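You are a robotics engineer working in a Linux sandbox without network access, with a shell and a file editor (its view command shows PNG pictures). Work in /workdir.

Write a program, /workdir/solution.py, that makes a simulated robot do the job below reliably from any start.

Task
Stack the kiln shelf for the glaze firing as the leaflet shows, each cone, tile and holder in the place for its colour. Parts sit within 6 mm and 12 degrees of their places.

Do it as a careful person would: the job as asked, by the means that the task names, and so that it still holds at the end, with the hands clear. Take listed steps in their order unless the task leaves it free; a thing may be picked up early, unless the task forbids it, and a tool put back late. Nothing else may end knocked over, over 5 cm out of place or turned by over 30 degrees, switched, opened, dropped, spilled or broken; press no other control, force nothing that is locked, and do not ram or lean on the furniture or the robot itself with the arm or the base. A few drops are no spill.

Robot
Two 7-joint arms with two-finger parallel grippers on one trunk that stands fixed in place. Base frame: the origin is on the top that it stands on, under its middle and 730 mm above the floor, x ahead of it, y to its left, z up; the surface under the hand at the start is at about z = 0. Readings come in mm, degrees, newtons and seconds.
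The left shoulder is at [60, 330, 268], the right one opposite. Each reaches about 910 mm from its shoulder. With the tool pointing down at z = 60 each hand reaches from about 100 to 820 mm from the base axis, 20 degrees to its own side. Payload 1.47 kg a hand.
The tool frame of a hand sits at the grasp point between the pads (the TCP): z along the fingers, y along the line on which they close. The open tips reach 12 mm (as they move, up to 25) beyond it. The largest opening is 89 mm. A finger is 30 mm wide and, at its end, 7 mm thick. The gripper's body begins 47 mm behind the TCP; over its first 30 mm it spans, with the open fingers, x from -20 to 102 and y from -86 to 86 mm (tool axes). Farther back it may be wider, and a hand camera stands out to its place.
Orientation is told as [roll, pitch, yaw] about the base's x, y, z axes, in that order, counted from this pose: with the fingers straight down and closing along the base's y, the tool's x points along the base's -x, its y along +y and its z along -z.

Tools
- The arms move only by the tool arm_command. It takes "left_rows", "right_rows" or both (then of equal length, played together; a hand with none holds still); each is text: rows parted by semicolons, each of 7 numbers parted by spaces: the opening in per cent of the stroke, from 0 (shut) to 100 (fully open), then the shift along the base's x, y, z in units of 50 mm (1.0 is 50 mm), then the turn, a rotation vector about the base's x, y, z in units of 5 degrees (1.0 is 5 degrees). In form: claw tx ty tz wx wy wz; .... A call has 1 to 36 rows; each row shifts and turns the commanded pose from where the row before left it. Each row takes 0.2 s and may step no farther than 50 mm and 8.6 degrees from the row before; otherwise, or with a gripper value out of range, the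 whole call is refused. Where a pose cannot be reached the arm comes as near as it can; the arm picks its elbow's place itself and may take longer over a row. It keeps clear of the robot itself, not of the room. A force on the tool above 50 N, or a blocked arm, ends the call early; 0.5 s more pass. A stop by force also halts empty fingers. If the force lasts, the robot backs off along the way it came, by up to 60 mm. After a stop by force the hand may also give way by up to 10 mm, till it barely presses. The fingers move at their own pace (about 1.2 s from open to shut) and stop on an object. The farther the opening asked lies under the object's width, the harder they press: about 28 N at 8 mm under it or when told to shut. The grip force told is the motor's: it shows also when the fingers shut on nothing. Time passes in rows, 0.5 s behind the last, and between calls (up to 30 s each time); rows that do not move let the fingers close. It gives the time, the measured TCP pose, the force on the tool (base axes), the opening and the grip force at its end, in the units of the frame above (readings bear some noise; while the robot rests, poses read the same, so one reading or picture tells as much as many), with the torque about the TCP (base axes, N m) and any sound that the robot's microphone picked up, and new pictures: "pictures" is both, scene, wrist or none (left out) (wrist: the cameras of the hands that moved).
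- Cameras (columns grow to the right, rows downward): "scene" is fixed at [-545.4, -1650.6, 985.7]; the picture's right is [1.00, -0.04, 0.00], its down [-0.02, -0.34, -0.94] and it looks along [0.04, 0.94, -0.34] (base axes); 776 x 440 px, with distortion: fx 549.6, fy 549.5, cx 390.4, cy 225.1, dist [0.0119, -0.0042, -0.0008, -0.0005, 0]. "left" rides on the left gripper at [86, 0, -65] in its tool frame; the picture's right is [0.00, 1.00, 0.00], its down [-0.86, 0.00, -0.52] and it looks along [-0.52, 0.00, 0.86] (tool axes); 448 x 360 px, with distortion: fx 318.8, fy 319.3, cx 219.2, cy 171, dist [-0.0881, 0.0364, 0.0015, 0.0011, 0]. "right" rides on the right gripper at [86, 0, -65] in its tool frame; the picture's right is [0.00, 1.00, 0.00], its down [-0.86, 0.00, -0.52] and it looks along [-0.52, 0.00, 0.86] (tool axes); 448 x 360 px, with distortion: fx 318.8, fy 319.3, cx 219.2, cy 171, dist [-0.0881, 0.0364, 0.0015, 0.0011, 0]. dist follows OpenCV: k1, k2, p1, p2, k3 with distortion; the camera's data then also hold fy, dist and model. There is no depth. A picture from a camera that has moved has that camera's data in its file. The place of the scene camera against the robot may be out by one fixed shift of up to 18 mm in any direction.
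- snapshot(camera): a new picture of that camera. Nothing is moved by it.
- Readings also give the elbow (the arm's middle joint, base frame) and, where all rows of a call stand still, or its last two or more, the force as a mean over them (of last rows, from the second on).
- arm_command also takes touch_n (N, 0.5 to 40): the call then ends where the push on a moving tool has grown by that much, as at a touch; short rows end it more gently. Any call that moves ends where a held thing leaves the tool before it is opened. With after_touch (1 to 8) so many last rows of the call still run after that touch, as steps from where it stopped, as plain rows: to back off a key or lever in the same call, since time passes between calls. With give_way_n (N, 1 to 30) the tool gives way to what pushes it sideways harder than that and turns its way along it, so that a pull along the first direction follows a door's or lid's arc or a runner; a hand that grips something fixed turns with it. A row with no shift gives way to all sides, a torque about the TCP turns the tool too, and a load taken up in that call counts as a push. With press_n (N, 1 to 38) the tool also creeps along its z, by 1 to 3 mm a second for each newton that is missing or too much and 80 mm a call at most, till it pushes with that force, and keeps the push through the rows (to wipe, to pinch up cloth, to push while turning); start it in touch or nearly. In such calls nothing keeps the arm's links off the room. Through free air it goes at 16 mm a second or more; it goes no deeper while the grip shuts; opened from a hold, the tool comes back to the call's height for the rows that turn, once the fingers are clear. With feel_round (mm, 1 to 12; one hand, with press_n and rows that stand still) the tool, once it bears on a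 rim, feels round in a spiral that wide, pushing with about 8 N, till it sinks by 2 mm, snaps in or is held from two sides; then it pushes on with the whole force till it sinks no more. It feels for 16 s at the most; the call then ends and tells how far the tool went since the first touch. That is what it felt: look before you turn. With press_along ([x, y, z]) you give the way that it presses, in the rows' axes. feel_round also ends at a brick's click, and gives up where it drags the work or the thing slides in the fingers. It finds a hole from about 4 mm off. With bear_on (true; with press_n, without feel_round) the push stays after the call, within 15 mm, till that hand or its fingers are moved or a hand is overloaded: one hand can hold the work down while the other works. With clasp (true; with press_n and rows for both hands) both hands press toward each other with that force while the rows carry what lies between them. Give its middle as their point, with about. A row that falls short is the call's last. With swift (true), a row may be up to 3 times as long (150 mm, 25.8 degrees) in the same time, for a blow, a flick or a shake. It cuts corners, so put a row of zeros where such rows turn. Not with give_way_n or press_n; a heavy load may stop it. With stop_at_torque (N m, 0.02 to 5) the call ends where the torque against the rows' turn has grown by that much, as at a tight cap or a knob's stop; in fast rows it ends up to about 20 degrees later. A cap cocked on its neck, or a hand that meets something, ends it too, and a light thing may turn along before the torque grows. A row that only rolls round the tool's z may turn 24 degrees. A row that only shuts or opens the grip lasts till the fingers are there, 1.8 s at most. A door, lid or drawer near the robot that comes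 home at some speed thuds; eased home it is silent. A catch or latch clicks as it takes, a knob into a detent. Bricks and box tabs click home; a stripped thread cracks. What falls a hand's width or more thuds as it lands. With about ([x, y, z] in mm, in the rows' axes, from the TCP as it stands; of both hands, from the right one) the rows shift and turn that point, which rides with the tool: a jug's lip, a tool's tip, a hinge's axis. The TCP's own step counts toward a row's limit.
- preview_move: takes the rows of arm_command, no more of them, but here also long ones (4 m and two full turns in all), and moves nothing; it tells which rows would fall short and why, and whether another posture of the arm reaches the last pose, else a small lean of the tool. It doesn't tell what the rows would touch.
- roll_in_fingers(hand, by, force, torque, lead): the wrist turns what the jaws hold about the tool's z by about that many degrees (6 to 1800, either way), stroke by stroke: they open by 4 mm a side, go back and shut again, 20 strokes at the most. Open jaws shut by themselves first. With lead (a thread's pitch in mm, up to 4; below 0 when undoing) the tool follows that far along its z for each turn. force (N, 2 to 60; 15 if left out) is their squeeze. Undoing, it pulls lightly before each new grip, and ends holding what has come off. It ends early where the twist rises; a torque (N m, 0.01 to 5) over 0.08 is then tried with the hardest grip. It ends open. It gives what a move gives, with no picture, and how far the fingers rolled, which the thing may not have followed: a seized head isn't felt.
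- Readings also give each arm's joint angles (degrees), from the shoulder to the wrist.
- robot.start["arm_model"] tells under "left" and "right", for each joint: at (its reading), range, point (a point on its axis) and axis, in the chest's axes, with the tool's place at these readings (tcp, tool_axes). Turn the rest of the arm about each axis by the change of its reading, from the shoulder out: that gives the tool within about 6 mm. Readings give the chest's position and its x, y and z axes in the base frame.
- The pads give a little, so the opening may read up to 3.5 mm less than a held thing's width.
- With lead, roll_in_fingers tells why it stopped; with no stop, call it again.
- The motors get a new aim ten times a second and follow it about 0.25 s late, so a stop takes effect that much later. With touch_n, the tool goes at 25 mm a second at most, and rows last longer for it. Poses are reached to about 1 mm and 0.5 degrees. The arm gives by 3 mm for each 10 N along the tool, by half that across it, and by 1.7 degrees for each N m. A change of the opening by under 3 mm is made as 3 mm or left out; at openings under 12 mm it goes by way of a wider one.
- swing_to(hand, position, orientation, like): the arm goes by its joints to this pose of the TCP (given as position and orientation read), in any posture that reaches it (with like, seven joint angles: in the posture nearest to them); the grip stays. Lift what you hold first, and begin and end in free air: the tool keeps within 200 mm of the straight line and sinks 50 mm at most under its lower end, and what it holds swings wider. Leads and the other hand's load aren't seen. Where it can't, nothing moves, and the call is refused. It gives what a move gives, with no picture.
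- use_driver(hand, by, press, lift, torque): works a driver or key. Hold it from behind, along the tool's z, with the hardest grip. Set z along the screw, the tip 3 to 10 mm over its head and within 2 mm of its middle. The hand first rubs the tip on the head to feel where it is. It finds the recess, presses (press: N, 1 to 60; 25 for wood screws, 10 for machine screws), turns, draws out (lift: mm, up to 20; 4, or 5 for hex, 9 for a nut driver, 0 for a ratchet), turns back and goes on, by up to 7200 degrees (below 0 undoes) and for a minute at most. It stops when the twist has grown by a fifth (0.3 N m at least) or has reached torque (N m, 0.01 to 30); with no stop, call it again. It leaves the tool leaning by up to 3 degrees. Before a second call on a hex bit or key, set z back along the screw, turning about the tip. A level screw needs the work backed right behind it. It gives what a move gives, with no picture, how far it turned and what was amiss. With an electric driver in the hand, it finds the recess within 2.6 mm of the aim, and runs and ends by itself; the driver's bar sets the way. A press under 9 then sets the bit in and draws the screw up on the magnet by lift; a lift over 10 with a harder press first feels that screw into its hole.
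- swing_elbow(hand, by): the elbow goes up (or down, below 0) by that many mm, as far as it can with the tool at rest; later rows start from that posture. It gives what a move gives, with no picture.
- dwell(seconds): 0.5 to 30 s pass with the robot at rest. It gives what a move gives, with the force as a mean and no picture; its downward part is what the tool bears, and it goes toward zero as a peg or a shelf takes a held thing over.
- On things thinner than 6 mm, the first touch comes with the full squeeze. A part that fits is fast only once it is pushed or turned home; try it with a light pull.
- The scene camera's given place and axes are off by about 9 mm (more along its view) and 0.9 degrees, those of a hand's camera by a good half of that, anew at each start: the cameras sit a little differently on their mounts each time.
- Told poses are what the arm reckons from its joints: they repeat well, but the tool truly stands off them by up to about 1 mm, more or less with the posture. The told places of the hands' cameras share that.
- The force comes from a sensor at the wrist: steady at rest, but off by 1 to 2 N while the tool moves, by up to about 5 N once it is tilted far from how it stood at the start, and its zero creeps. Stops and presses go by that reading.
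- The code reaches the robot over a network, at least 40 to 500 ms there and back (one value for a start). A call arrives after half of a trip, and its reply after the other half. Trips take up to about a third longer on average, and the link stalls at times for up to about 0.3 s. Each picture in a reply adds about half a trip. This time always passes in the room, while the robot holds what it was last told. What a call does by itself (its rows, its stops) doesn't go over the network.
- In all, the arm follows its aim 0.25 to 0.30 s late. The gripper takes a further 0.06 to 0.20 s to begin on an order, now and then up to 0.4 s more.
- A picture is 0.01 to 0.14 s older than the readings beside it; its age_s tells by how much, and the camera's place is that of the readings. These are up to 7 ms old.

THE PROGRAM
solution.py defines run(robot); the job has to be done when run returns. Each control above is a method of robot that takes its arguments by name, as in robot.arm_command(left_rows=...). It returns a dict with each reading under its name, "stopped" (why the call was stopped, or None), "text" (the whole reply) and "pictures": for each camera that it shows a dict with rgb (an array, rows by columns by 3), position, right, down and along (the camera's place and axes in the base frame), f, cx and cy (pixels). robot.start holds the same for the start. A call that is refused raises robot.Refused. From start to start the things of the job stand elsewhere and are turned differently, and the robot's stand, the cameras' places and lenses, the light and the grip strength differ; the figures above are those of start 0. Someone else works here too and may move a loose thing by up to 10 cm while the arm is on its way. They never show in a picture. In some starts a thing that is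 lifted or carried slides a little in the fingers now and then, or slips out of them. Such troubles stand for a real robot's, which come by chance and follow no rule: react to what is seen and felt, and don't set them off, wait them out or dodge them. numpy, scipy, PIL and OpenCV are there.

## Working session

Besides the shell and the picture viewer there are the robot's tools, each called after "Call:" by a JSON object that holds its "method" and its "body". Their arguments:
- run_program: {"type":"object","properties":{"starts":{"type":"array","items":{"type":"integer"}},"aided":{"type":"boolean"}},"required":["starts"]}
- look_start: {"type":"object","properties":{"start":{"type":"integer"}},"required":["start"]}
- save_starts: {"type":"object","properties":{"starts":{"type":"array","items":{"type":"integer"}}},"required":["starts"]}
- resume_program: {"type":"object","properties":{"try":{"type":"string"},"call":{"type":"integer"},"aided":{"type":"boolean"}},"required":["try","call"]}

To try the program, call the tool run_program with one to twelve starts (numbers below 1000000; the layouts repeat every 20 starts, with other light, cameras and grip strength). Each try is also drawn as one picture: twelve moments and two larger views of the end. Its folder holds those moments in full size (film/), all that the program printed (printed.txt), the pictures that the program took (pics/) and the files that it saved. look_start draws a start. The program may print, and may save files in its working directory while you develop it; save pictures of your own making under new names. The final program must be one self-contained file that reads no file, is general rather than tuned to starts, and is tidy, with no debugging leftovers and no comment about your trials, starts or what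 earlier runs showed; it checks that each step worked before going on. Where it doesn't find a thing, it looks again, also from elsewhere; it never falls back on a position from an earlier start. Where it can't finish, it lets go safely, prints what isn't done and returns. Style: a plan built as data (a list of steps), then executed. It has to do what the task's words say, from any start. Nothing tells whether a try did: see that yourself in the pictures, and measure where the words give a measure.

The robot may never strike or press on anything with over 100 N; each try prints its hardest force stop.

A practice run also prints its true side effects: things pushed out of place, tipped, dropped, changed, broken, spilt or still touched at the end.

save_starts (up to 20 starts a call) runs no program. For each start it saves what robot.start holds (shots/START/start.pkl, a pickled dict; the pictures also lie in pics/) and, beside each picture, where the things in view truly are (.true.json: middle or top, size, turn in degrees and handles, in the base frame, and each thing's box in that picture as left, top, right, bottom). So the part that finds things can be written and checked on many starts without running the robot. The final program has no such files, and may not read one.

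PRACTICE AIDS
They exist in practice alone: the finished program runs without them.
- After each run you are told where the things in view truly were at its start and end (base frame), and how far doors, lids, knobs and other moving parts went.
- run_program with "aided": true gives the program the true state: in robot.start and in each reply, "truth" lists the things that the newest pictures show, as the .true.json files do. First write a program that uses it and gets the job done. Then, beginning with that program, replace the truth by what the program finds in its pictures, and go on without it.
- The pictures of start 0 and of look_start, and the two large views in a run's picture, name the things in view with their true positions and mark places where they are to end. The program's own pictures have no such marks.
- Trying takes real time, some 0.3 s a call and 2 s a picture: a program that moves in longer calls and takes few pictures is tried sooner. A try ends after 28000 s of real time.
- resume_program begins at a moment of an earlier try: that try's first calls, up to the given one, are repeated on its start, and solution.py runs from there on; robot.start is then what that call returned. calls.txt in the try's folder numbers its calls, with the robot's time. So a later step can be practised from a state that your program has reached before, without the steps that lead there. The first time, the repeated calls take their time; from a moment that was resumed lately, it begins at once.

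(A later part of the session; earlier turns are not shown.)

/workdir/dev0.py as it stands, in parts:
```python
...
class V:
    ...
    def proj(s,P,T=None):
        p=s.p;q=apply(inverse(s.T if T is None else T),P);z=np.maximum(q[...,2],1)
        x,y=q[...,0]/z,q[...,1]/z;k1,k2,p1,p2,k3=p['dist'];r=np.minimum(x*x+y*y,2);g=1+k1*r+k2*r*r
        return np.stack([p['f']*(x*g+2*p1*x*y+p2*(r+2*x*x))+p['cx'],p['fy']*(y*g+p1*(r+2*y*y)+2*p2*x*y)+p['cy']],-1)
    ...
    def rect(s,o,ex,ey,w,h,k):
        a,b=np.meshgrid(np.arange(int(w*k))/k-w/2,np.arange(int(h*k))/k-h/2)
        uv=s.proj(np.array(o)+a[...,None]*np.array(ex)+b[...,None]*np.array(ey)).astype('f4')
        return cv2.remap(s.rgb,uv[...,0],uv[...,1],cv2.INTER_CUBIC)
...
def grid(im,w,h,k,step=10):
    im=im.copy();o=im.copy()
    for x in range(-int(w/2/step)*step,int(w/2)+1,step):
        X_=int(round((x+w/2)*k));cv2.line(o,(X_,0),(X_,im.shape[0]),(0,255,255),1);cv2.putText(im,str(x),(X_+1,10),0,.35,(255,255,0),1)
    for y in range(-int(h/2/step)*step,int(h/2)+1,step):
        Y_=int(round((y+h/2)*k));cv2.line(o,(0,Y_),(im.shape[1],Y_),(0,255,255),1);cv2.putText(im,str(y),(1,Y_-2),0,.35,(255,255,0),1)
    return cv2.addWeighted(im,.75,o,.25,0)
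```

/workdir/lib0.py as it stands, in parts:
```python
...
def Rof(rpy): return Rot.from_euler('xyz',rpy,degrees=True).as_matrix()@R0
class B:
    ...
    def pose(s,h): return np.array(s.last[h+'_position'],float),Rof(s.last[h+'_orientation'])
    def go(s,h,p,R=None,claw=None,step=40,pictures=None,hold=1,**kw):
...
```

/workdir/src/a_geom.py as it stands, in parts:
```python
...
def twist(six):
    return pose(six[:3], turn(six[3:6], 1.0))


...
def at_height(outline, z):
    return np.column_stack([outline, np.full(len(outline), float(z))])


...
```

```bash
cd /workdir; R=$(ls -d runs/* | tail -1); cat $R/printed.txt | grep -v -E "^(left_|chest)" | cut -c1-250
```

```text
left [350 400 300] -> [350.0, 400.2, 299.5] [-0.1, 0.0, -0.1] [32.6, -44.7, -32.6, 135.7, -22.3, 84.6, -169.7] [-0.4, -0.5, 0.0] 88.9
right [298  25 120] -> [298.3, 25.1, 119.7] [-0.1, -0.3, -89.9] [56.8, 1.4, -0.6, 134.7, -0.1, 44.3, -33.9] [0.1, -0.1, 0.3] 0.0
[0, 0, 0] 1 1 [0. 0. 0.] [298.3, 25.1, 119.7] [-0.1, -0.3, -89.8] [-0.1, -0.2, 0.2] None 7.2
[0, 0, 0] 1 6 [0. 0. 0.] [298.3, 25.1, 119.7] [-0.1, -0.3, -89.8] [0.1, -0.3, 0.1] None 9.4
[0.3, 0, 0] 1 1 [0. 0. 0.] [298.3, 25.1, 119.7] [-0.1, -0.3, -89.8] [0.1, -0.2, 0.2] None 10.6
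[0.3, 0, 0] 1 1 [ 0.6 -1.   0.2] [298.9, 24.1, 119.9] [-0.1, -0.3, -89.8] [0.1, -0.1, 0.2] None 11.7
[0.3, 0, 0] 1 1 [ 0.9  0.4 -0.2] [299.8, 24.5, 119.7] [-0.1, -0.3, -89.8] [0.0, 0.0, 0.2] None 12.9
[0.3, 0, 0] 1 1 [-0.1  0.   0.1] [299.7, 24.5, 119.8] [-0.1, -0.3, -89.8] [-0.1, 0.0, 0.1] None 14.1
[-0.3, 0, 0] 1 1 [0.1 0.  0. ] [299.8, 24.5, 119.8] [-0.1, -0.3, -89.8] [0.0, 0.1, 0.2] None 15.2
[-0.3, 0, 0] 1 1 [-0.1  0.   0. ] [299.7, 24.5, 119.8] [-0.1, -0.3, -89.8] [-0.1, -0.1, 0.0] None 16.4
[-0.3, 0, 0] 1 1 [-0.9 -0.3  0.1] [298.8, 24.2, 119.9] [-0.1, -0.3, -89.8] [0.1, 0.2, 0.2] None 17.5
[-1, 0, 0] 1 1 [-1.4  0.3 -0.2] [297.4, 24.5, 119.7] [-0.1, -0.3, -89.8] [0.0, -0.2, 0.3] None 18.7
[1, 0, 0] 1 1 [0.9 0.5 0.2] [298.3, 25.0, 119.9] [-0.1, -0.3, -89.8] [0.0, 0.1, 0.1] None 19.8
[0, 0.5, 0] 1 1 [-0.1  0.   0. ] [298.2, 25.0, 119.9] [-0.1, -0.3, -89.8] [0.0, 0.0, 0.3] None 21.1
[0, 0.5, 0] 1 1 [0. 0. 0.] [298.2, 25.0, 119.9] [-0.1, -0.3, -89.8] [0.1, 0.0, 0.0] None 22.2
[0, 0.5, 0] 1 1 [ 0.6  1.6 -0.2] [298.8, 26.6, 119.7] [-0.1, -0.3, -89.8] [0.1, 0.3, 0.1] None 23.4
[0, -0.5, 0] 1 1 [0.  0.  0.1] [298.8, 26.6, 119.8] [-0.1, -0.3, -89.8] [0.1, 0.1, 0.2] None 24.6
[0, -0.5, 0] 1 1 [-0.6 -1.7 -0.1] [298.2, 24.9, 119.7] [-0.1, -0.3, -89.8] [0.4, 0.3, 0.3] None 25.8
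[0, -0.5, 0] 1 1 [-0.1  0.1 -0.1] [298.1, 25.0, 119.6] [-0.1, -0.3, -89.8] [0.2, 0.4, 0.3] None 26.9
[0, 0, -1] 1 1 [ 0.2 -0.1 -1.1] [298.3, 24.9, 118.5] [-0.1, -0.3, -89.8] [0.3, 0.2, 0.4] None 28.1
[0, 0, -3] 1 1 [ 0.   0.1 -2.1] [298.3, 25.0, 116.4] [-0.1, -0.3, -89.8] [0.2, 0.2, 0.2] None 29.2
[0, 0, -3] 1 1 [ 0.1 -0.1 -3.3] [298.4, 24.9, 113.1] [-0.1, -0.3, -89.8] [0.1, 0.2, 0.1] None 30.4
[0, 0, -3] 1 1 [ 0.4 -0.7 -3. ] [298.8, 24.2, 110.1] [-0.1, -0.3, -89.8] [0.3, 0.3, 0.4] None 31.6
[0, 0, 10] 1 1 [-0.8  0.6  9.7] [298.0, 24.8, 119.8] [-0.1, -0.3, -89.8] [0.6, 0.2, 0.0] None 32.7
[0, 0, -10] 1 1 [  0.   -0.1 -10.3] [298.0, 24.7, 109.5] [-0.1, -0.3, -89.8] [0.1, 0.3, 0.4] None 33.9
[0, 0, -20] 1 1 [  0.9   0.  -19.3] [298.9, 24.7, 90.2] [-0.1, -0.3, -89.8] [0.3, 0.2, 0.1] None 35.1
[0, 0, -25] 1 1 [ -0.4  -0.4 -25.4] [298.5, 24.3, 64.8] [0.0, -0.2, -89.8] [0.2, 0.1, 0.3] None 36.2
[0, 0, -15] 15 0 [  0.1   0.3 -15.4] [298.6, 24.6, 49.4] [0.0, -0.1, -89.8] [0.2, 0.2, 0.4] None 40.0
time_s: 40.0
right_position: [298.6, 24.6, 49.4]
right_orientation: [0.0, -0.1, -89.8]
right_contact_force: [0.2, 0.2, 0.4]
right_torque: [-0.04, 0.03, 0.0]
right_gripper_width: 0.0
right_grasp_force: 18.6
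right_joint angles: [55.8, 10.6, 0.2, 137.6, -0.2, 32.0, -33.9]
right_elbow: [118.9, -243.0, 546.0]
right joints allow a turn about the tool's z of: [250.0, -150.0]
[0, 0, 0] 1 1 [0.1 0.  0.2] [298.7, 24.6, 49.6] [0.0, -0.1, -89.8] [0.1, 0.2, 0.5] None 41.2
[0, 0, 0] 1 1 [-0.1  0.   0. ] [298.6, 24.6, 49.6] [0.0, -0.1, -89.8] [0.3, 0.2, 0.3] None 42.4
[0, 0, 5] 1 1 [0.  0.  5.3] [298.6, 24.6, 54.9] [0.0, -0.1, -89.8] [0.1, 0.0, 0.2] None 43.6
[0, 0, -12] 30 0 [ 0.1  0.  -6.5] [298.7, 24.6, 48.4] [0.0, -0.1, -89.8] [0.3, 0.2, 0.3] stopped in row 18 (right hand): the force on the tool changed by as much as was asked; the commanded pose now lies on the row's line, as far along as the tool go
[0, 0, 0] 1 1 [0.  0.1 0. ] [298.7, 24.7, 48.4] [0.0, -0.1, -89.8] [0.1, 0.4, 0.3] None 49.1
[0, 0, 5] 1 1 [ 0.  -0.2  5. ] [298.7, 24.5, 53.4] [0.0, -0.1, -89.8] [0.2, 0.4, 0.5] None 50.3
[0, 0, -12] 3 0 [ 0.1  0.1 -5. ] [298.8, 24.6, 48.4] [0.0, -0.1, -89.8] [0.4, 0.2, 0.5] stopped in row 3 (right hand): the force on the tool changed by as much as was asked; the commanded pose now lies on the row's line, as far along as the tool got 
[0, 0, 0] 1 1 [0.1 0.1 0. ] [298.9, 24.7, 48.4] [0.0, -0.1, -89.8] [0.4, 0.1, 0.5] None 52.8
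[0, 0, 8] 1 1 [-0.4 -0.6  7.9] [298.5, 24.1, 56.3] [0.0, -0.1, -89.8] [0.3, 0.3, 0.4] None 54.0
right [298  25 200] -> [297.7, 25.3, 200.6] [0.0, -0.1, -89.8] [54.3, -6.1, 1.9, 128.4, 0.1, 57.7, -34.1] [0.0, 0.0, 0.5] 0.0
100 88.9 0.1 57.9 ['right']
80 70.8 0.1 59.4 ['right']
60 52.8 0.1 61.1 ['right']
40 36.1 0.0 62.5 ['right']
25 22.0 0.0 64.0 ['right']
12 10.8 0.1 65.5 ['right']
0 0.0 20.0 67.0 ['right']
```

```bash
cd /workdir; cat lib0.py > solution.py; cat >> solution.py <<'E'
def run(robot):
    b=B(robot); h='right'
    b.go('left',[350,400,300])
    b.go(h,[298,25,120],Rof([0,0,-90]),claw=0,hold=3)
    cmd=np.zeros(3); p00=b.pose(h)[0]
    def st(d,n=1,hold=0,w=(0,0,0),**kw):
        rows=[[b.claw[h],*(np.array(d)/n/50),*(np.array(w)/n/5)]]*n+[[b.claw[h],0,0,0,0,0,0]]*hold
        b.last=robot.arm_command(right_rows=';'.join(' '.join('%.5f'%v for v in r) for r in rows),**kw)
        cmd[:]+=d
        print(cmd.round(2),(b.pose(h)[0]-p00).round(1),'e',(b.pose(h)[0]-p00-cmd).round(1),b.last[h+'_orientation'],b.last[h+'_joint angles'])
    for i in range(14): st([.25,0,0])
    for i in range(6): st([-.25,0,0])
    print('touch')
    for i in range(10): st([0,.25,0],touch_n=5)
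    for i in range(6): st([0,-.25,0],touch_n=5)
    for i in range(8): st([0,0,-2],2,touch_n=5)
    print('plain')
    for i in range(6): st([0,0,-2],2)
    print('give')
    for i in range(6): st([.25,0,0],give_way_n=10)
    for i in range(4): st([0,0,-2],2,give_way_n=10)
    print('rot')
    for i in range(6): st([0,0,0],w=[0,0,.15])
E
```

```text
(no output)
```

Call:
{"method": "run_program", "body": {"starts": [7]}}

```text
start 7: the program ran to its end; ended at 72 s after 68 calls; force stops 0; side effects: none; picture: runs/007_start7/film.png
truly, at the start (base frame, mm): kiln prop middle [373.0, 202.0, 40.0], turned -115.0 degrees; kiln prop middle [331.0, 261.0, 40.0], turned 68.0 degrees; narrow kiln bat middle [463.0, 240.0, 27.0], turned -90.0 degrees; pink witness cone middle [238.0, -180.0, 45.0], turned -90.0 degrees; yellow witness cone middle [238.0, -240.0, 45.0], turned -90.0 degrees; white witness cone middle [238.0, -120.0, 45.0], turned -90.0 degrees; pale blue glaze tile middle [318.0, -215.0, 42.0], turned -90.0 degrees; unfired blue phone holder middle [428.0, -136.0, 32.0], turned -90.0 degrees; pale green glaze tile middle [318.0, -145.0, 42.0], turned -90.0 degrees; unfired green phone holder middle [509.0, -226.0, 32.0], turned -81.0 degrees; glaze load leaflet middle [628.0, 295.0, 133.0], turned -90.0 degrees; marked kiln shelf middle [353.0, 25.0, 18.0], turned -90.0 degrees; kiln load ware board middle [353.0, 25.0, 11.0], turned -90.0 degrees
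truly, at the end (base frame, mm): kiln prop middle [373.0, 202.0, 40.0], turned -115.0 degrees; kiln prop middle [331.0, 261.0, 40.0], turned 68.0 degrees; narrow kiln bat middle [463.0, 240.0, 27.0], turned -90.0 degrees; pink witness cone middle [238.0, -180.0, 45.0], turned -90.0 degrees; yellow witness cone middle [238.0, -240.0, 45.0], turned -90.0 degrees; white witness cone middle [238.0, -120.0, 45.0], turned -90.0 degrees; pale blue glaze tile middle [318.0, -215.0, 42.0], turned -90.0 degrees; unfired blue phone holder middle [428.0, -136.0, 32.0], turned -90.0 degrees; pale green glaze tile middle [318.0, -145.0, 42.0], turned -90.0 degrees; unfired green phone holder middle [509.0, -226.0, 32.0], turned -81.0 degrees; marked kiln shelf middle [353.0, 25.0, 18.0], turned -90.0 degrees; kiln load ware board middle [353.0, 25.0, 11.0], turned -90.0 degrees; glaze load leaflet middle [628.0, 295.0, 133.0], turned -90.0 degrees
1.   0.3  0. ] [-0.2, 0.1, -89.8] [58.9, 3.7, -2.9, 135.9, 0.5, 40.4, -34.6]
[  2.   1. -22.] [  1.3   1.1 -22. ] e [-0.7  0.1  0. ] [-0.2, 0.1, -89.8] [58.8, 4.0, -2.8, 136.0, 0.6, 40.0, -34.6]
[  2.   1. -24.] [  1.5   1.6 -24.1] e [-0.5  0.6 -0.1] [-0.2, 0.1, -89.8] [58.8, 4.3, -2.8, 136.0, 0.6, 39.7, -34.6]
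[  2.   1. -26.] [  1.4   0.4 -26.2] e [-0.6 -0.6 -0.2] [-0.2, 0.1, -89.8] [58.8, 4.5, -2.8, 136.3, 0.6, 39.3, -34.7]
[  2.   1. -28.] [  1.8   0.6 -28.5] e [-0.2 -0.4 -0.5] [-0.2, 0.1, -89.8] [58.7, 4.8, -2.8, 136.3, 0.6, 39.0, -34.7]
give
[  2.25   1.   -28.  ] [  1.9   0.7 -28.2] e [-0.4 -0.3 -0.2] [-0.1, 0.1, -89.8] [58.7, 4.7, -2.8, 136.3, 0.6, 39.0, -34.7]
[  2.5   1.  -28. ] [  1.9   0.7 -28.2] e [-0.6 -0.3 -0.2] [-0.1, 0.1, -89.8] [58.7, 4.7, -2.8, 136.3, 0.6, 39.0, -34.7]
[  2.75   1.   -28.  ] [  1.9   0.7 -28.2] e [-0.9 -0.3 -0.2] [-0.1, 0.1, -89.8] [58.7, 4.7, -2.8, 136.3, 0.6, 39.0, -34.7]
[  3.   1. -28.] [  2.9   0.5 -28.2] e [-0.1 -0.5 -0.2] [-0.2, 0.1, -89.9] [58.7, 4.8, -2.9, 136.2, 0.7, 39.0, -34.9]
[  3.25   1.   -28.  ] [  2.8   0.5 -28.2] e [-0.4 -0.5 -0.2] [-0.1, 0.1, -89.8] [58.7, 4.8, -2.9, 136.2, 0.7, 39.0, -34.8]
[  3.5   1.  -28. ] [  2.8   0.5 -28.2] e [-0.7 -0.5 -0.2] [-0.1, 0.1, -89.8] [58.7, 4.8, -2.9, 136.2, 0.7, 39.0, -34.8]
[  3.5   1.  -30. ] [  2.7   0.3 -29.4] e [-0.8 -0.7  0.6] [-0.2, 0.1, -89.8] [58.7, 5.0, -2.8, 136.3, 0.7, 38.8, -34.9]
[  3.5   1.  -32. ] [  2.9   0.6 -31.4] e [-0.6 -0.4  0.6] [-0.2, 0.1, -89.8] [58.6, 5.3, -2.8, 136.3, 0.7, 38.4, -34.9]
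[  3.5   1.  -34. ] [  2.9   0.9 -33.5] e [-0.6 -0.1  0.5] [-0.2, 0.1, -89.8] [58.6, 5.6, -2.8, 136.3, 0.7, 38.1, -34.9]
[  3.5   1.  -36. ] [  3.1   0.9 -35.7] e [-0.4 -0.1  0.3] [-0.1, 0.1, -89.8] [58.6, 5.9, -2.8, 136.4, 0.7, 37.7, -34.9]
rot
[  3.5   1.  -36. ] [  3.1   0.9 -35.6] e [-0.4 -0.1  0.4] [-0.1, 0.1, -89.8] [58.6, 5.9, -2.8, 136.4, 0.7, 37.7, -34.9]
[  3.5   1.  -36. ] [  3.1   0.9 -35.6] e [-0.4 -0.1  0.4] [-0.1, 0.1, -89.8] [58.6, 5.9, -2.8, 136.4, 0.7, 37.7, -34.9]
[  3.5   1.  -36. ] [  3.1   0.9 -35.6] e [-0.4 -0.1  0.4] [-0.1, 0.1, -89.8] [58.6, 5.9, -2.8, 136.4, 0.7, 37.7, -34.9]
[  3.5   1.  -36. ] [  3.    0.9 -35.7] e [-0.5 -0.1  0.3] [-0.1, 0.1, -89.4] [58.5, 5.9, -2.7, 136.4, 0.7, 37.7, -35.4]
[  3.5   1.  -36. ] [  3.1   0.9 -35.7] e [-0.4 -0.1  0.3] [-0.1, 0.1, -89.3] [58.5, 5.9, -2.7, 136.4, 0.7, 37.7, -35.4]
[  3.5   1.  -36. ] [  3.1   0.9 -35.7] e [-0.4 -0.1  0.3] [-0.1, 0.1, -89.3] [58.5, 5.9, -2.7, 136.4, 0.7, 37.7, -35.4]
```

```bash
cd /workdir; R=$(ls -d runs/* | tail -1); cat $R/printed.txt | tr -s ' ' | cut -c1-250
```

```text
left [350 400 300] -> [350.2, 400.4, 299.8] [0.0, 0.0, 0.0] [34.6, -45.6, -33.7, 135.5, -23.4, 85.3, -168.4] [0.3, -0.2, 0.0] 88.9
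right [298 25 120] -> [297.8, 24.2, 119.3] [-0.1, 0.1, -89.9] [59.2, 1.1, -3.1, 135.2, 0.3, 43.7, -34.3] [0.2, 0.0, 0.2] 0.0
[0.25 0. 0. ] [0. 0. 0.] e [-0.2 0. 0. ] [-0.1, 0.1, -89.8] [59.2, 1.0, -3.1, 135.2, 0.3, 43.8, -34.3]
[0.5 0. 0. ] [0. 0. 0.] e [-0.5 0. 0. ] [-0.1, 0.1, -89.8] [59.2, 1.0, -3.1, 135.2, 0.3, 43.8, -34.3]
[0.75 0. 0. ] [ 1. -0.2 -0.1] e [ 0.2 -0.2 -0.1] [-0.2, 0.1, -89.9] [59.1, 1.1, -3.2, 135.1, 0.3, 43.8, -34.5]
[1. 0. 0.] [ 0.9 -0.2 -0.1] e [-0.1 -0.2 -0.1] [-0.1, 0.1, -89.8] [59.1, 1.1, -3.2, 135.1, 0.3, 43.8, -34.5]
[1.25 0. 0. ] [ 0.9 -0.1 -0.1] e [-0.4 -0.1 -0.1] [-0.1, 0.1, -89.8] [59.1, 1.1, -3.2, 135.1, 0.3, 43.8, -34.5]
[1.5 0. 0. ] [ 0.9 -0.1 -0.1] e [-0.6 -0.1 -0.1] [-0.1, 0.1, -89.8] [59.1, 1.1, -3.2, 135.1, 0.3, 43.8, -34.5]
[1.75 0. 0. ] [ 0.9 -0.1 -0.1] e [-0.9 -0.1 -0.1] [-0.1, 0.1, -89.8] [59.1, 1.1, -3.2, 135.1, 0.3, 43.8, -34.5]
[2. 0. 0.] [ 0.9 -0.1 -0.1] e [-1.1 -0.1 -0.1] [-0.1, 0.1, -89.8] [59.1, 1.1, -3.2, 135.1, 0.3, 43.8, -34.5]
[2.25 0. 0. ] [ 2.1 0.1 -0.2] e [-0.2 0.1 -0.2] [-0.2, 0.1, -89.8] [59.0, 1.2, -3.2, 135.0, 0.3, 43.8, -34.6]
[2.5 0. 0. ] [ 2. 0.1 -0.1] e [-0.5 0.1 -0.1] [-0.1, 0.1, -89.8] [59.0, 1.2, -3.2, 135.0, 0.3, 43.8, -34.6]
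[2.75 0. 0. ] [ 2. 0.1 -0.1] e [-0.8 0.1 -0.1] [-0.1, 0.1, -89.8] [59.0, 1.2, -3.2, 135.0, 0.3, 43.8, -34.6]
[3. 0. 0.] [ 2. 0.1 -0.1] e [-1. 0.1 -0.1] [-0.1, 0.1, -89.8] [59.0, 1.2, -3.2, 135.0, 0.3, 43.8, -34.6]
[3.25 0. 0. ] [ 2. 0.1 -0.1] e [-1.2 0.1 -0.1] [-0.1, 0.1, -89.8] [59.0, 1.2, -3.2, 135.0, 0.3, 43.8, -34.6]
[3.5 0. 0. ] [ 3. -0.3 -0.2] e [-0.5 -0.3 -0.2] [-0.2, 0.1, -89.9] [58.9, 1.3, -3.3, 134.9, 0.4, 43.8, -34.7]
[3.25 0. 0. ] [ 2.9 -0.2 -0.2] e [-0.4 -0.2 -0.2] [-0.1, 0.1, -89.8] [59.0, 1.3, -3.2, 134.9, 0.4, 43.8, -34.7]
[3. 0. 0.] [ 3. -0.2 -0.2] e [ 0. -0.2 -0.2] [-0.1, 0.1, -89.8] [59.0, 1.3, -3.2, 134.9, 0.4, 43.8, -34.7]
[2.75 0. 0. ] [1.7 0.1 0. ] e [-1.1 0.1 0. ] [-0.1, 0.1, -89.8] [59.0, 1.2, -3.2, 135.0, 0.3, 43.8, -34.6]
[2.5 0. 0. ] [1.8 0.1 0. ] e [-0.7 0.1 0. ] [-0.1, 0.1, -89.8] [59.0, 1.2, -3.2, 135.0, 0.3, 43.8, -34.6]
[2.25 0. 0. ] [1.8 0. 0. ] e [-0.4 0. 0. ] [-0.1, 0.1, -89.8] [59.0, 1.2, -3.2, 135.0, 0.3, 43.8, -34.6]
[2. 0. 0.] [1.8 0. 0. ] e [-0.2 0. 0. ] [-0.1, 0.1, -89.8] [59.0, 1.2, -3.2, 135.0, 0.3, 43.8, -34.6]
touch
[2. 0.25 0. ] [1.8 0.1 0. ] e [-0.2 -0.1 0. ] [-0.1, 0.1, -89.8] [59.0, 1.2, -3.2, 135.0, 0.3, 43.8, -34.6]
[2. 0.5 0. ] [1.8 0.1 0. ] e [-0.2 -0.4 0. ] [-0.1, 0.1, -89.8] [59.0, 1.2, -3.2, 135.0, 0.3, 43.8, -34.6]
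[2. 0.75 0. ] [ 2. 0.9 -0.1] e [ 0. 0.2 -0.1] [-0.2, 0.1, -89.8] [59.0, 1.4, -3.1, 134.8, 0.4, 43.8, -34.5]
[2. 1. 0.] [2.1 0.8 0. ] e [ 0.1 -0.2 0. ] [-0.1, 0.1, -89.8] [59.0, 1.4, -3.1, 134.8, 0.4, 43.8, -34.5]
[2. 1.25 0. ] [ 2.1 0.8 -0.1] e [ 0.1 -0.4 -0.1] [-0.1, 0.1, -89.8] [59.0, 1.4, -3.1, 134.8, 0.4, 43.8, -34.5]
[2. 1.5 0. ] [ 2.1 0.8 -0.1] e [ 0.1 -0.7 -0.1] [-0.1, 0.1, -89.8] [59.0, 1.4, -3.1, 134.8, 0.4, 43.8, -34.5]
[2. 1.75 0. ] [ 2.1 0.8 -0.1] e [ 0.1 -0.9 -0.1] [-0.1, 0.1, -89.8] [59.0, 1.4, -3.1, 134.8, 0.4, 43.8, -34.5]
[2. 2. 0.] [ 1. 1.8 -0.2] e [-1. -0.2 -0.2] [-0.1, 0.1, -89.8] [59.1, 1.5, -3.0, 134.8, 0.4, 43.8, -34.3]
[2. 2.25 0. ] [ 1.1 1.8 -0.2] e [-0.9 -0.4 -0.2] [-0.1, 0.1, -89.8] [59.1, 1.5, -3.0, 134.8, 0.4, 43.8, -34.3]
[2. 2.5 0. ] [ 1.1 1.8 -0.2] e [-0.9 -0.7 -0.2] [-0.1, 0.1, -89.8] [59.1, 1.5, -3.0, 134.8, 0.4, 43.8, -34.3]
[2. 2.25 0. ] [ 1.1 1.8 -0.2] e [-0.9 -0.4 -0.2] [-0.1, 0.1, -89.8] [59.1, 1.5, -3.0, 134.8, 0.4, 43.8, -34.3]
[2. 2. 0.] [ 1.1 1.8 -0.2] e [-0.9 -0.2 -0.2] [-0.1, 0.1, -89.8] [59.1, 1.5, -3.0, 134.8, 0.4, 43.8, -34.3]
[2. 1.75 0. ] [ 1.1 1.8 -0.2] e [-0.9 0.1 -0.2] [-0.1, 0.1, -89.8] [59.1, 1.5, -3.0, 134.8, 0.4, 43.8, -34.3]
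[2. 1.5 0. ] [ 1.1 1.8 -0.2] e [-0.9 0.3 -0.2] [-0.1, 0.1, -89.8] [59.1, 1.5, -3.0, 134.8, 0.4, 43.8, -34.3]
[2. 1.25 0. ] [ 2.1 1. -0.3] e [ 0.1 -0.2 -0.3] [-0.1, 0.1, -89.9] [59.0, 1.4, -3.1, 134.8, 0.4, 43.8, -34.5]
[2. 1. 0.] [ 2. 1.1 -0.4] e [ 0. 0.1 -0.4] [-0.1, 0.1, -89.8] [59.0, 1.4, -3.1, 134.8, 0.4, 43.8, -34.5]
[ 2. 1. -2.] [ 2.1 0.8 -1.5] e [ 0.1 -0.2 0.5] [-0.2, 0.1, -89.8] [59.0, 1.5, -3.1, 134.9, 0.4, 43.6, -34.5]
[ 2. 1. -4.] [ 1.1 1.1 -3.6] e [-0.9 0.1 0.4] [-0.1, 0.1, -89.8] [59.0, 1.7, -3.0, 135.1, 0.4, 43.2, -34.4]
[ 2. 1. -6.] [ 1.2 1.1 -5.5] e [-0.8 0.1 0.5] [-0.2, 0.1, -89.8] [59.0, 2.0, -3.0, 135.2, 0.4, 42.9, -34.5]
[ 2. 1. -8.] [ 1.4 1.3 -7.6] e [-0.6 0.3 0.4] [-0.2, 0.1, -89.8] [59.0, 2.3, -3.0, 135.2, 0.4, 42.5, -34.5]
[ 2. 1. -10.] [ 1.5 1.2 -9.5] e [-0.5 0.2 0.5] [-0.2, 0.1, -89.8] [59.0, 2.5, -3.0, 135.3, 0.4, 42.2, -34.5]
[ 2. 1. -12.] [ 1.4 0.3 -11.6] e [-0.6 -0.7 0.4] [-0.2, 0.1, -89.9] [58.9, 2.6, -3.0, 135.6, 0.5, 41.8, -34.6]
[ 2. 1. -14.] [ 1.8 0.7 -13.7] e [-0.2 -0.3 0.3] [-0.2, 0.1, -89.8] [58.9, 2.9, -3.0, 135.6, 0.5, 41.5, -34.6]
[ 2. 1. -16.] [ 1.9 0.6 -15.7] e [-0.1 -0.4 0.3] [-0.2, 0.1, -89.8] [58.9, 3.2, -2.9, 135.7, 0.5, 41.1, -34.6]
plain
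[ 2. 1. -18.] [ 1.8 1. -17.9] e [-0.2 0. 0.1] [-0.2, 0.1, -89.8] [58.8, 3.5, -2.9, 135.7, 0.5, 40.8, -34.6]
[ 2. 1. -20.] [ 1. 1.3 -20. ] e [-1. 0.3 0. ] [-0.2, 0.1, -89.8] [58.9, 3.7, -2.9, 135.9, 0.5, 40.4, -34.6]
[ 2. 1. -22.] [ 1.3 1.1 -22. ] e [-0.7 0.1 0. ] [-0.2, 0.1, -89.8] [58.8, 4.0, -2.8, 136.0, 0.6, 40.0, -34.6]
[ 2. 1. -24.] [ 1.5 1.6 -24.1] e [-0.5 0.6 -0.1] [-0.2, 0.1, -89.8] [58.8, 4.3, -2.8, 136.0, 0.6, 39.7, -34.6]
[ 2. 1. -26.] [ 1.4 0.4 -26.2] e [-0.6 -0.6 -0.2] [-0.2, 0.1, -89.8] [58.8, 4.5, -2.8, 136.3, 0.6, 39.3, -34.7]
[ 2. 1. -28.] [ 1.8 0.6 -28.5] e [-0.2 -0.4 -0.5] [-0.2, 0.1, -89.8] [58.7, 4.8, -2.8, 136.3, 0.6, 39.0, -34.7]
give
[ 2.25 1. -28. ] [ 1.9 0.7 -28.2] e [-0.4 -0.3 -0.2] [-0.1, 0.1, -89.8] [58.7, 4.7, -2.8, 136.3, 0.6, 39.0, -34.7]
[ 2.5 1. -28. ] [ 1.9 0.7 -28.2] e [-0.6 -0.3 -0.2] [-0.1, 0.1, -89.8] [58.7, 4.7, -2.8, 136.3, 0.6, 39.0, -34.7]
[ 2.75 1. -28. ] [ 1.9 0.7 -28.2] e [-0.9 -0.3 -0.2] [-0.1, 0.1, -89.8] [58.7, 4.7, -2.8, 136.3, 0.6, 39.0, -34.7]
[ 3. 1. -28.] [ 2.9 0.5 -28.2] e [-0.1 -0.5 -0.2] [-0.2, 0.1, -89.9] [58.7, 4.8, -2.9, 136.2, 0.7, 39.0, -34.9]
[ 3.25 1. -28. ] [ 2.8 0.5 -28.2] e [-0.4 -0.5 -0.2] [-0.1, 0.1, -89.8] [58.7, 4.8, -2.9, 136.2, 0.7, 39.0, -34.8]
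[ 3.5 1. -28. ] [ 2.8 0.5 -28.2] e [-0.7 -0.5 -0.2] [-0.1, 0.1, -89.8] [58.7, 4.8, -2.9, 136.2, 0.7, 39.0, -34.8]
[ 3.5 1. -30. ] [ 2.7 0.3 -29.4] e [-0.8 -0.7 0.6] [-0.2, 0.1, -89.8] [58.7, 5.0, -2.8, 136.3, 0.7, 38.8, -34.9]
[ 3.5 1. -32. ] [ 2.9 0.6 -31.4] e [-0.6 -0.4 0.6] [-0.2, 0.1, -89.8] [58.6, 5.3, -2.8, 136.3, 0.7, 38.4, -34.9]
[ 3.5 1. -34. ] [ 2.9 0.9 -33.5] e [-0.6 -0.1 0.5] [-0.2, 0.1, -89.8] [58.6, 5.6, -2.8, 136.3, 0.7, 38.1, -34.9]
[ 3.5 1. -36. ] [ 3.1 0.9 -35.7] e [-0.4 -0.1 0.3] [-0.1, 0.1, -89.8] [58.6, 5.9, -2.8, 136.4, 0.7, 37.7, -34.9]
rot
[ 3.5 1. -36. ] [ 3.1 0.9 -35.6] e [-0.4 -0.1 0.4] [-0.1, 0.1, -89.8] [58.6, 5.9, -2.8, 136.4, 0.7, 37.7, -34.9]
[ 3.5 1. -36. ] [ 3.1 0.9 -35.6] e [-0.4 -0.1 0.4] [-0.1, 0.1, -89.8] [58.6, 5.9, -2.8, 136.4, 0.7, 37.7, -34.9]
[ 3.5 1. -36. ] [ 3.1 0.9 -35.6] e [-0.4 -0.1 0.4] [-0.1, 0.1, -89.8] [58.6, 5.9, -2.8, 136.4, 0.7, 37.7, -34.9]
[ 3.5 1. -36. ] [ 3. 0.9 -35.7] e [-0.5 -0.1 0.3] [-0.1, 0.1, -89.4] [58.5, 5.9, -2.7, 136.4, 0.7, 37.7, -35.4]
[ 3.5 1. -36. ] [ 3.1 0.9 -35.7] e [-0.4 -0.1 0.3] [-0.1, 0.1, -89.3] [58.5, 5.9, -2.7, 136.4, 0.7, 37.7, -35.4]
[ 3.5 1. -36. ] [ 3.1 0.9 -35.7] e [-0.4 -0.1 0.3] [-0.1, 0.1, -89.3] [58.5, 5.9, -2.7, 136.4, 0.7, 37.7, -35.4]
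```

```bash
cd /workdir; cat > rect1.py <<'E'
from dev0 import *
x=np.load('cal247.npy')
def L(n):
    v=V(f'runs/005_start247/{n}.pkl');v.T=v.told@twist(x);return v
ims=[]
for n,ax,off in (('G1',1,15),('G3',1,15),('G0',0,50)):
    v=L(n);p,R=v.p['other'];print(v.p['w'])
    ex=R[:,ax];nrm=R[:,1-ax];nrm=nrm*np.sign(nrm@(v.T[:3,3]-p))
    if ax==0: off=0
    im=v.rect(p+nrm*off-R[:,2]*70,ex,R[:,2],200 if ax else 240,220,2.8)
    im=(255*(im/255.)**.55).astype('u1')
    ims.append(grid(im,200 if ax else 240,220,2.8,20))
Image.fromarray(np.hstack(ims)).save('pics/m.png')
# colour steadiness between pictures
for n in ['S0','S1','S2','S4','S6','S7','T0','C1','HB1','P0']:
    v=L(n);P=at_height(np.array([(a,b) for a in np.arange(280,316,6) for b in np.arange(-50,100,10)]),24)
    uv=v.proj(P).round().astype(int);ok=(uv[:,0]>0)&(uv[:,0]<447)&(uv[:,1]>0)&(uv[:,1]<225)
    if ok.sum(): c=np.median(v.rgb[uv[ok,1],uv[ok,0]],0);print(n,c,np.log(c[[0,2]]/c[1]).round(3))
E
python3 rect1.py
```

```text
88.9
13.6
88.9
S0 [139. 123. 100.] [ 0.122 -0.207]
S1 [154.5 136.  111. ] [ 0.128 -0.203]
S2 [142.  125.5 102. ] [ 0.124 -0.207]
S4 [147. 130. 105.] [ 0.123 -0.214]
S6 [147. 129. 105.] [ 0.131 -0.206]
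C1 [127. 110.  88.] [ 0.144 -0.223]
```

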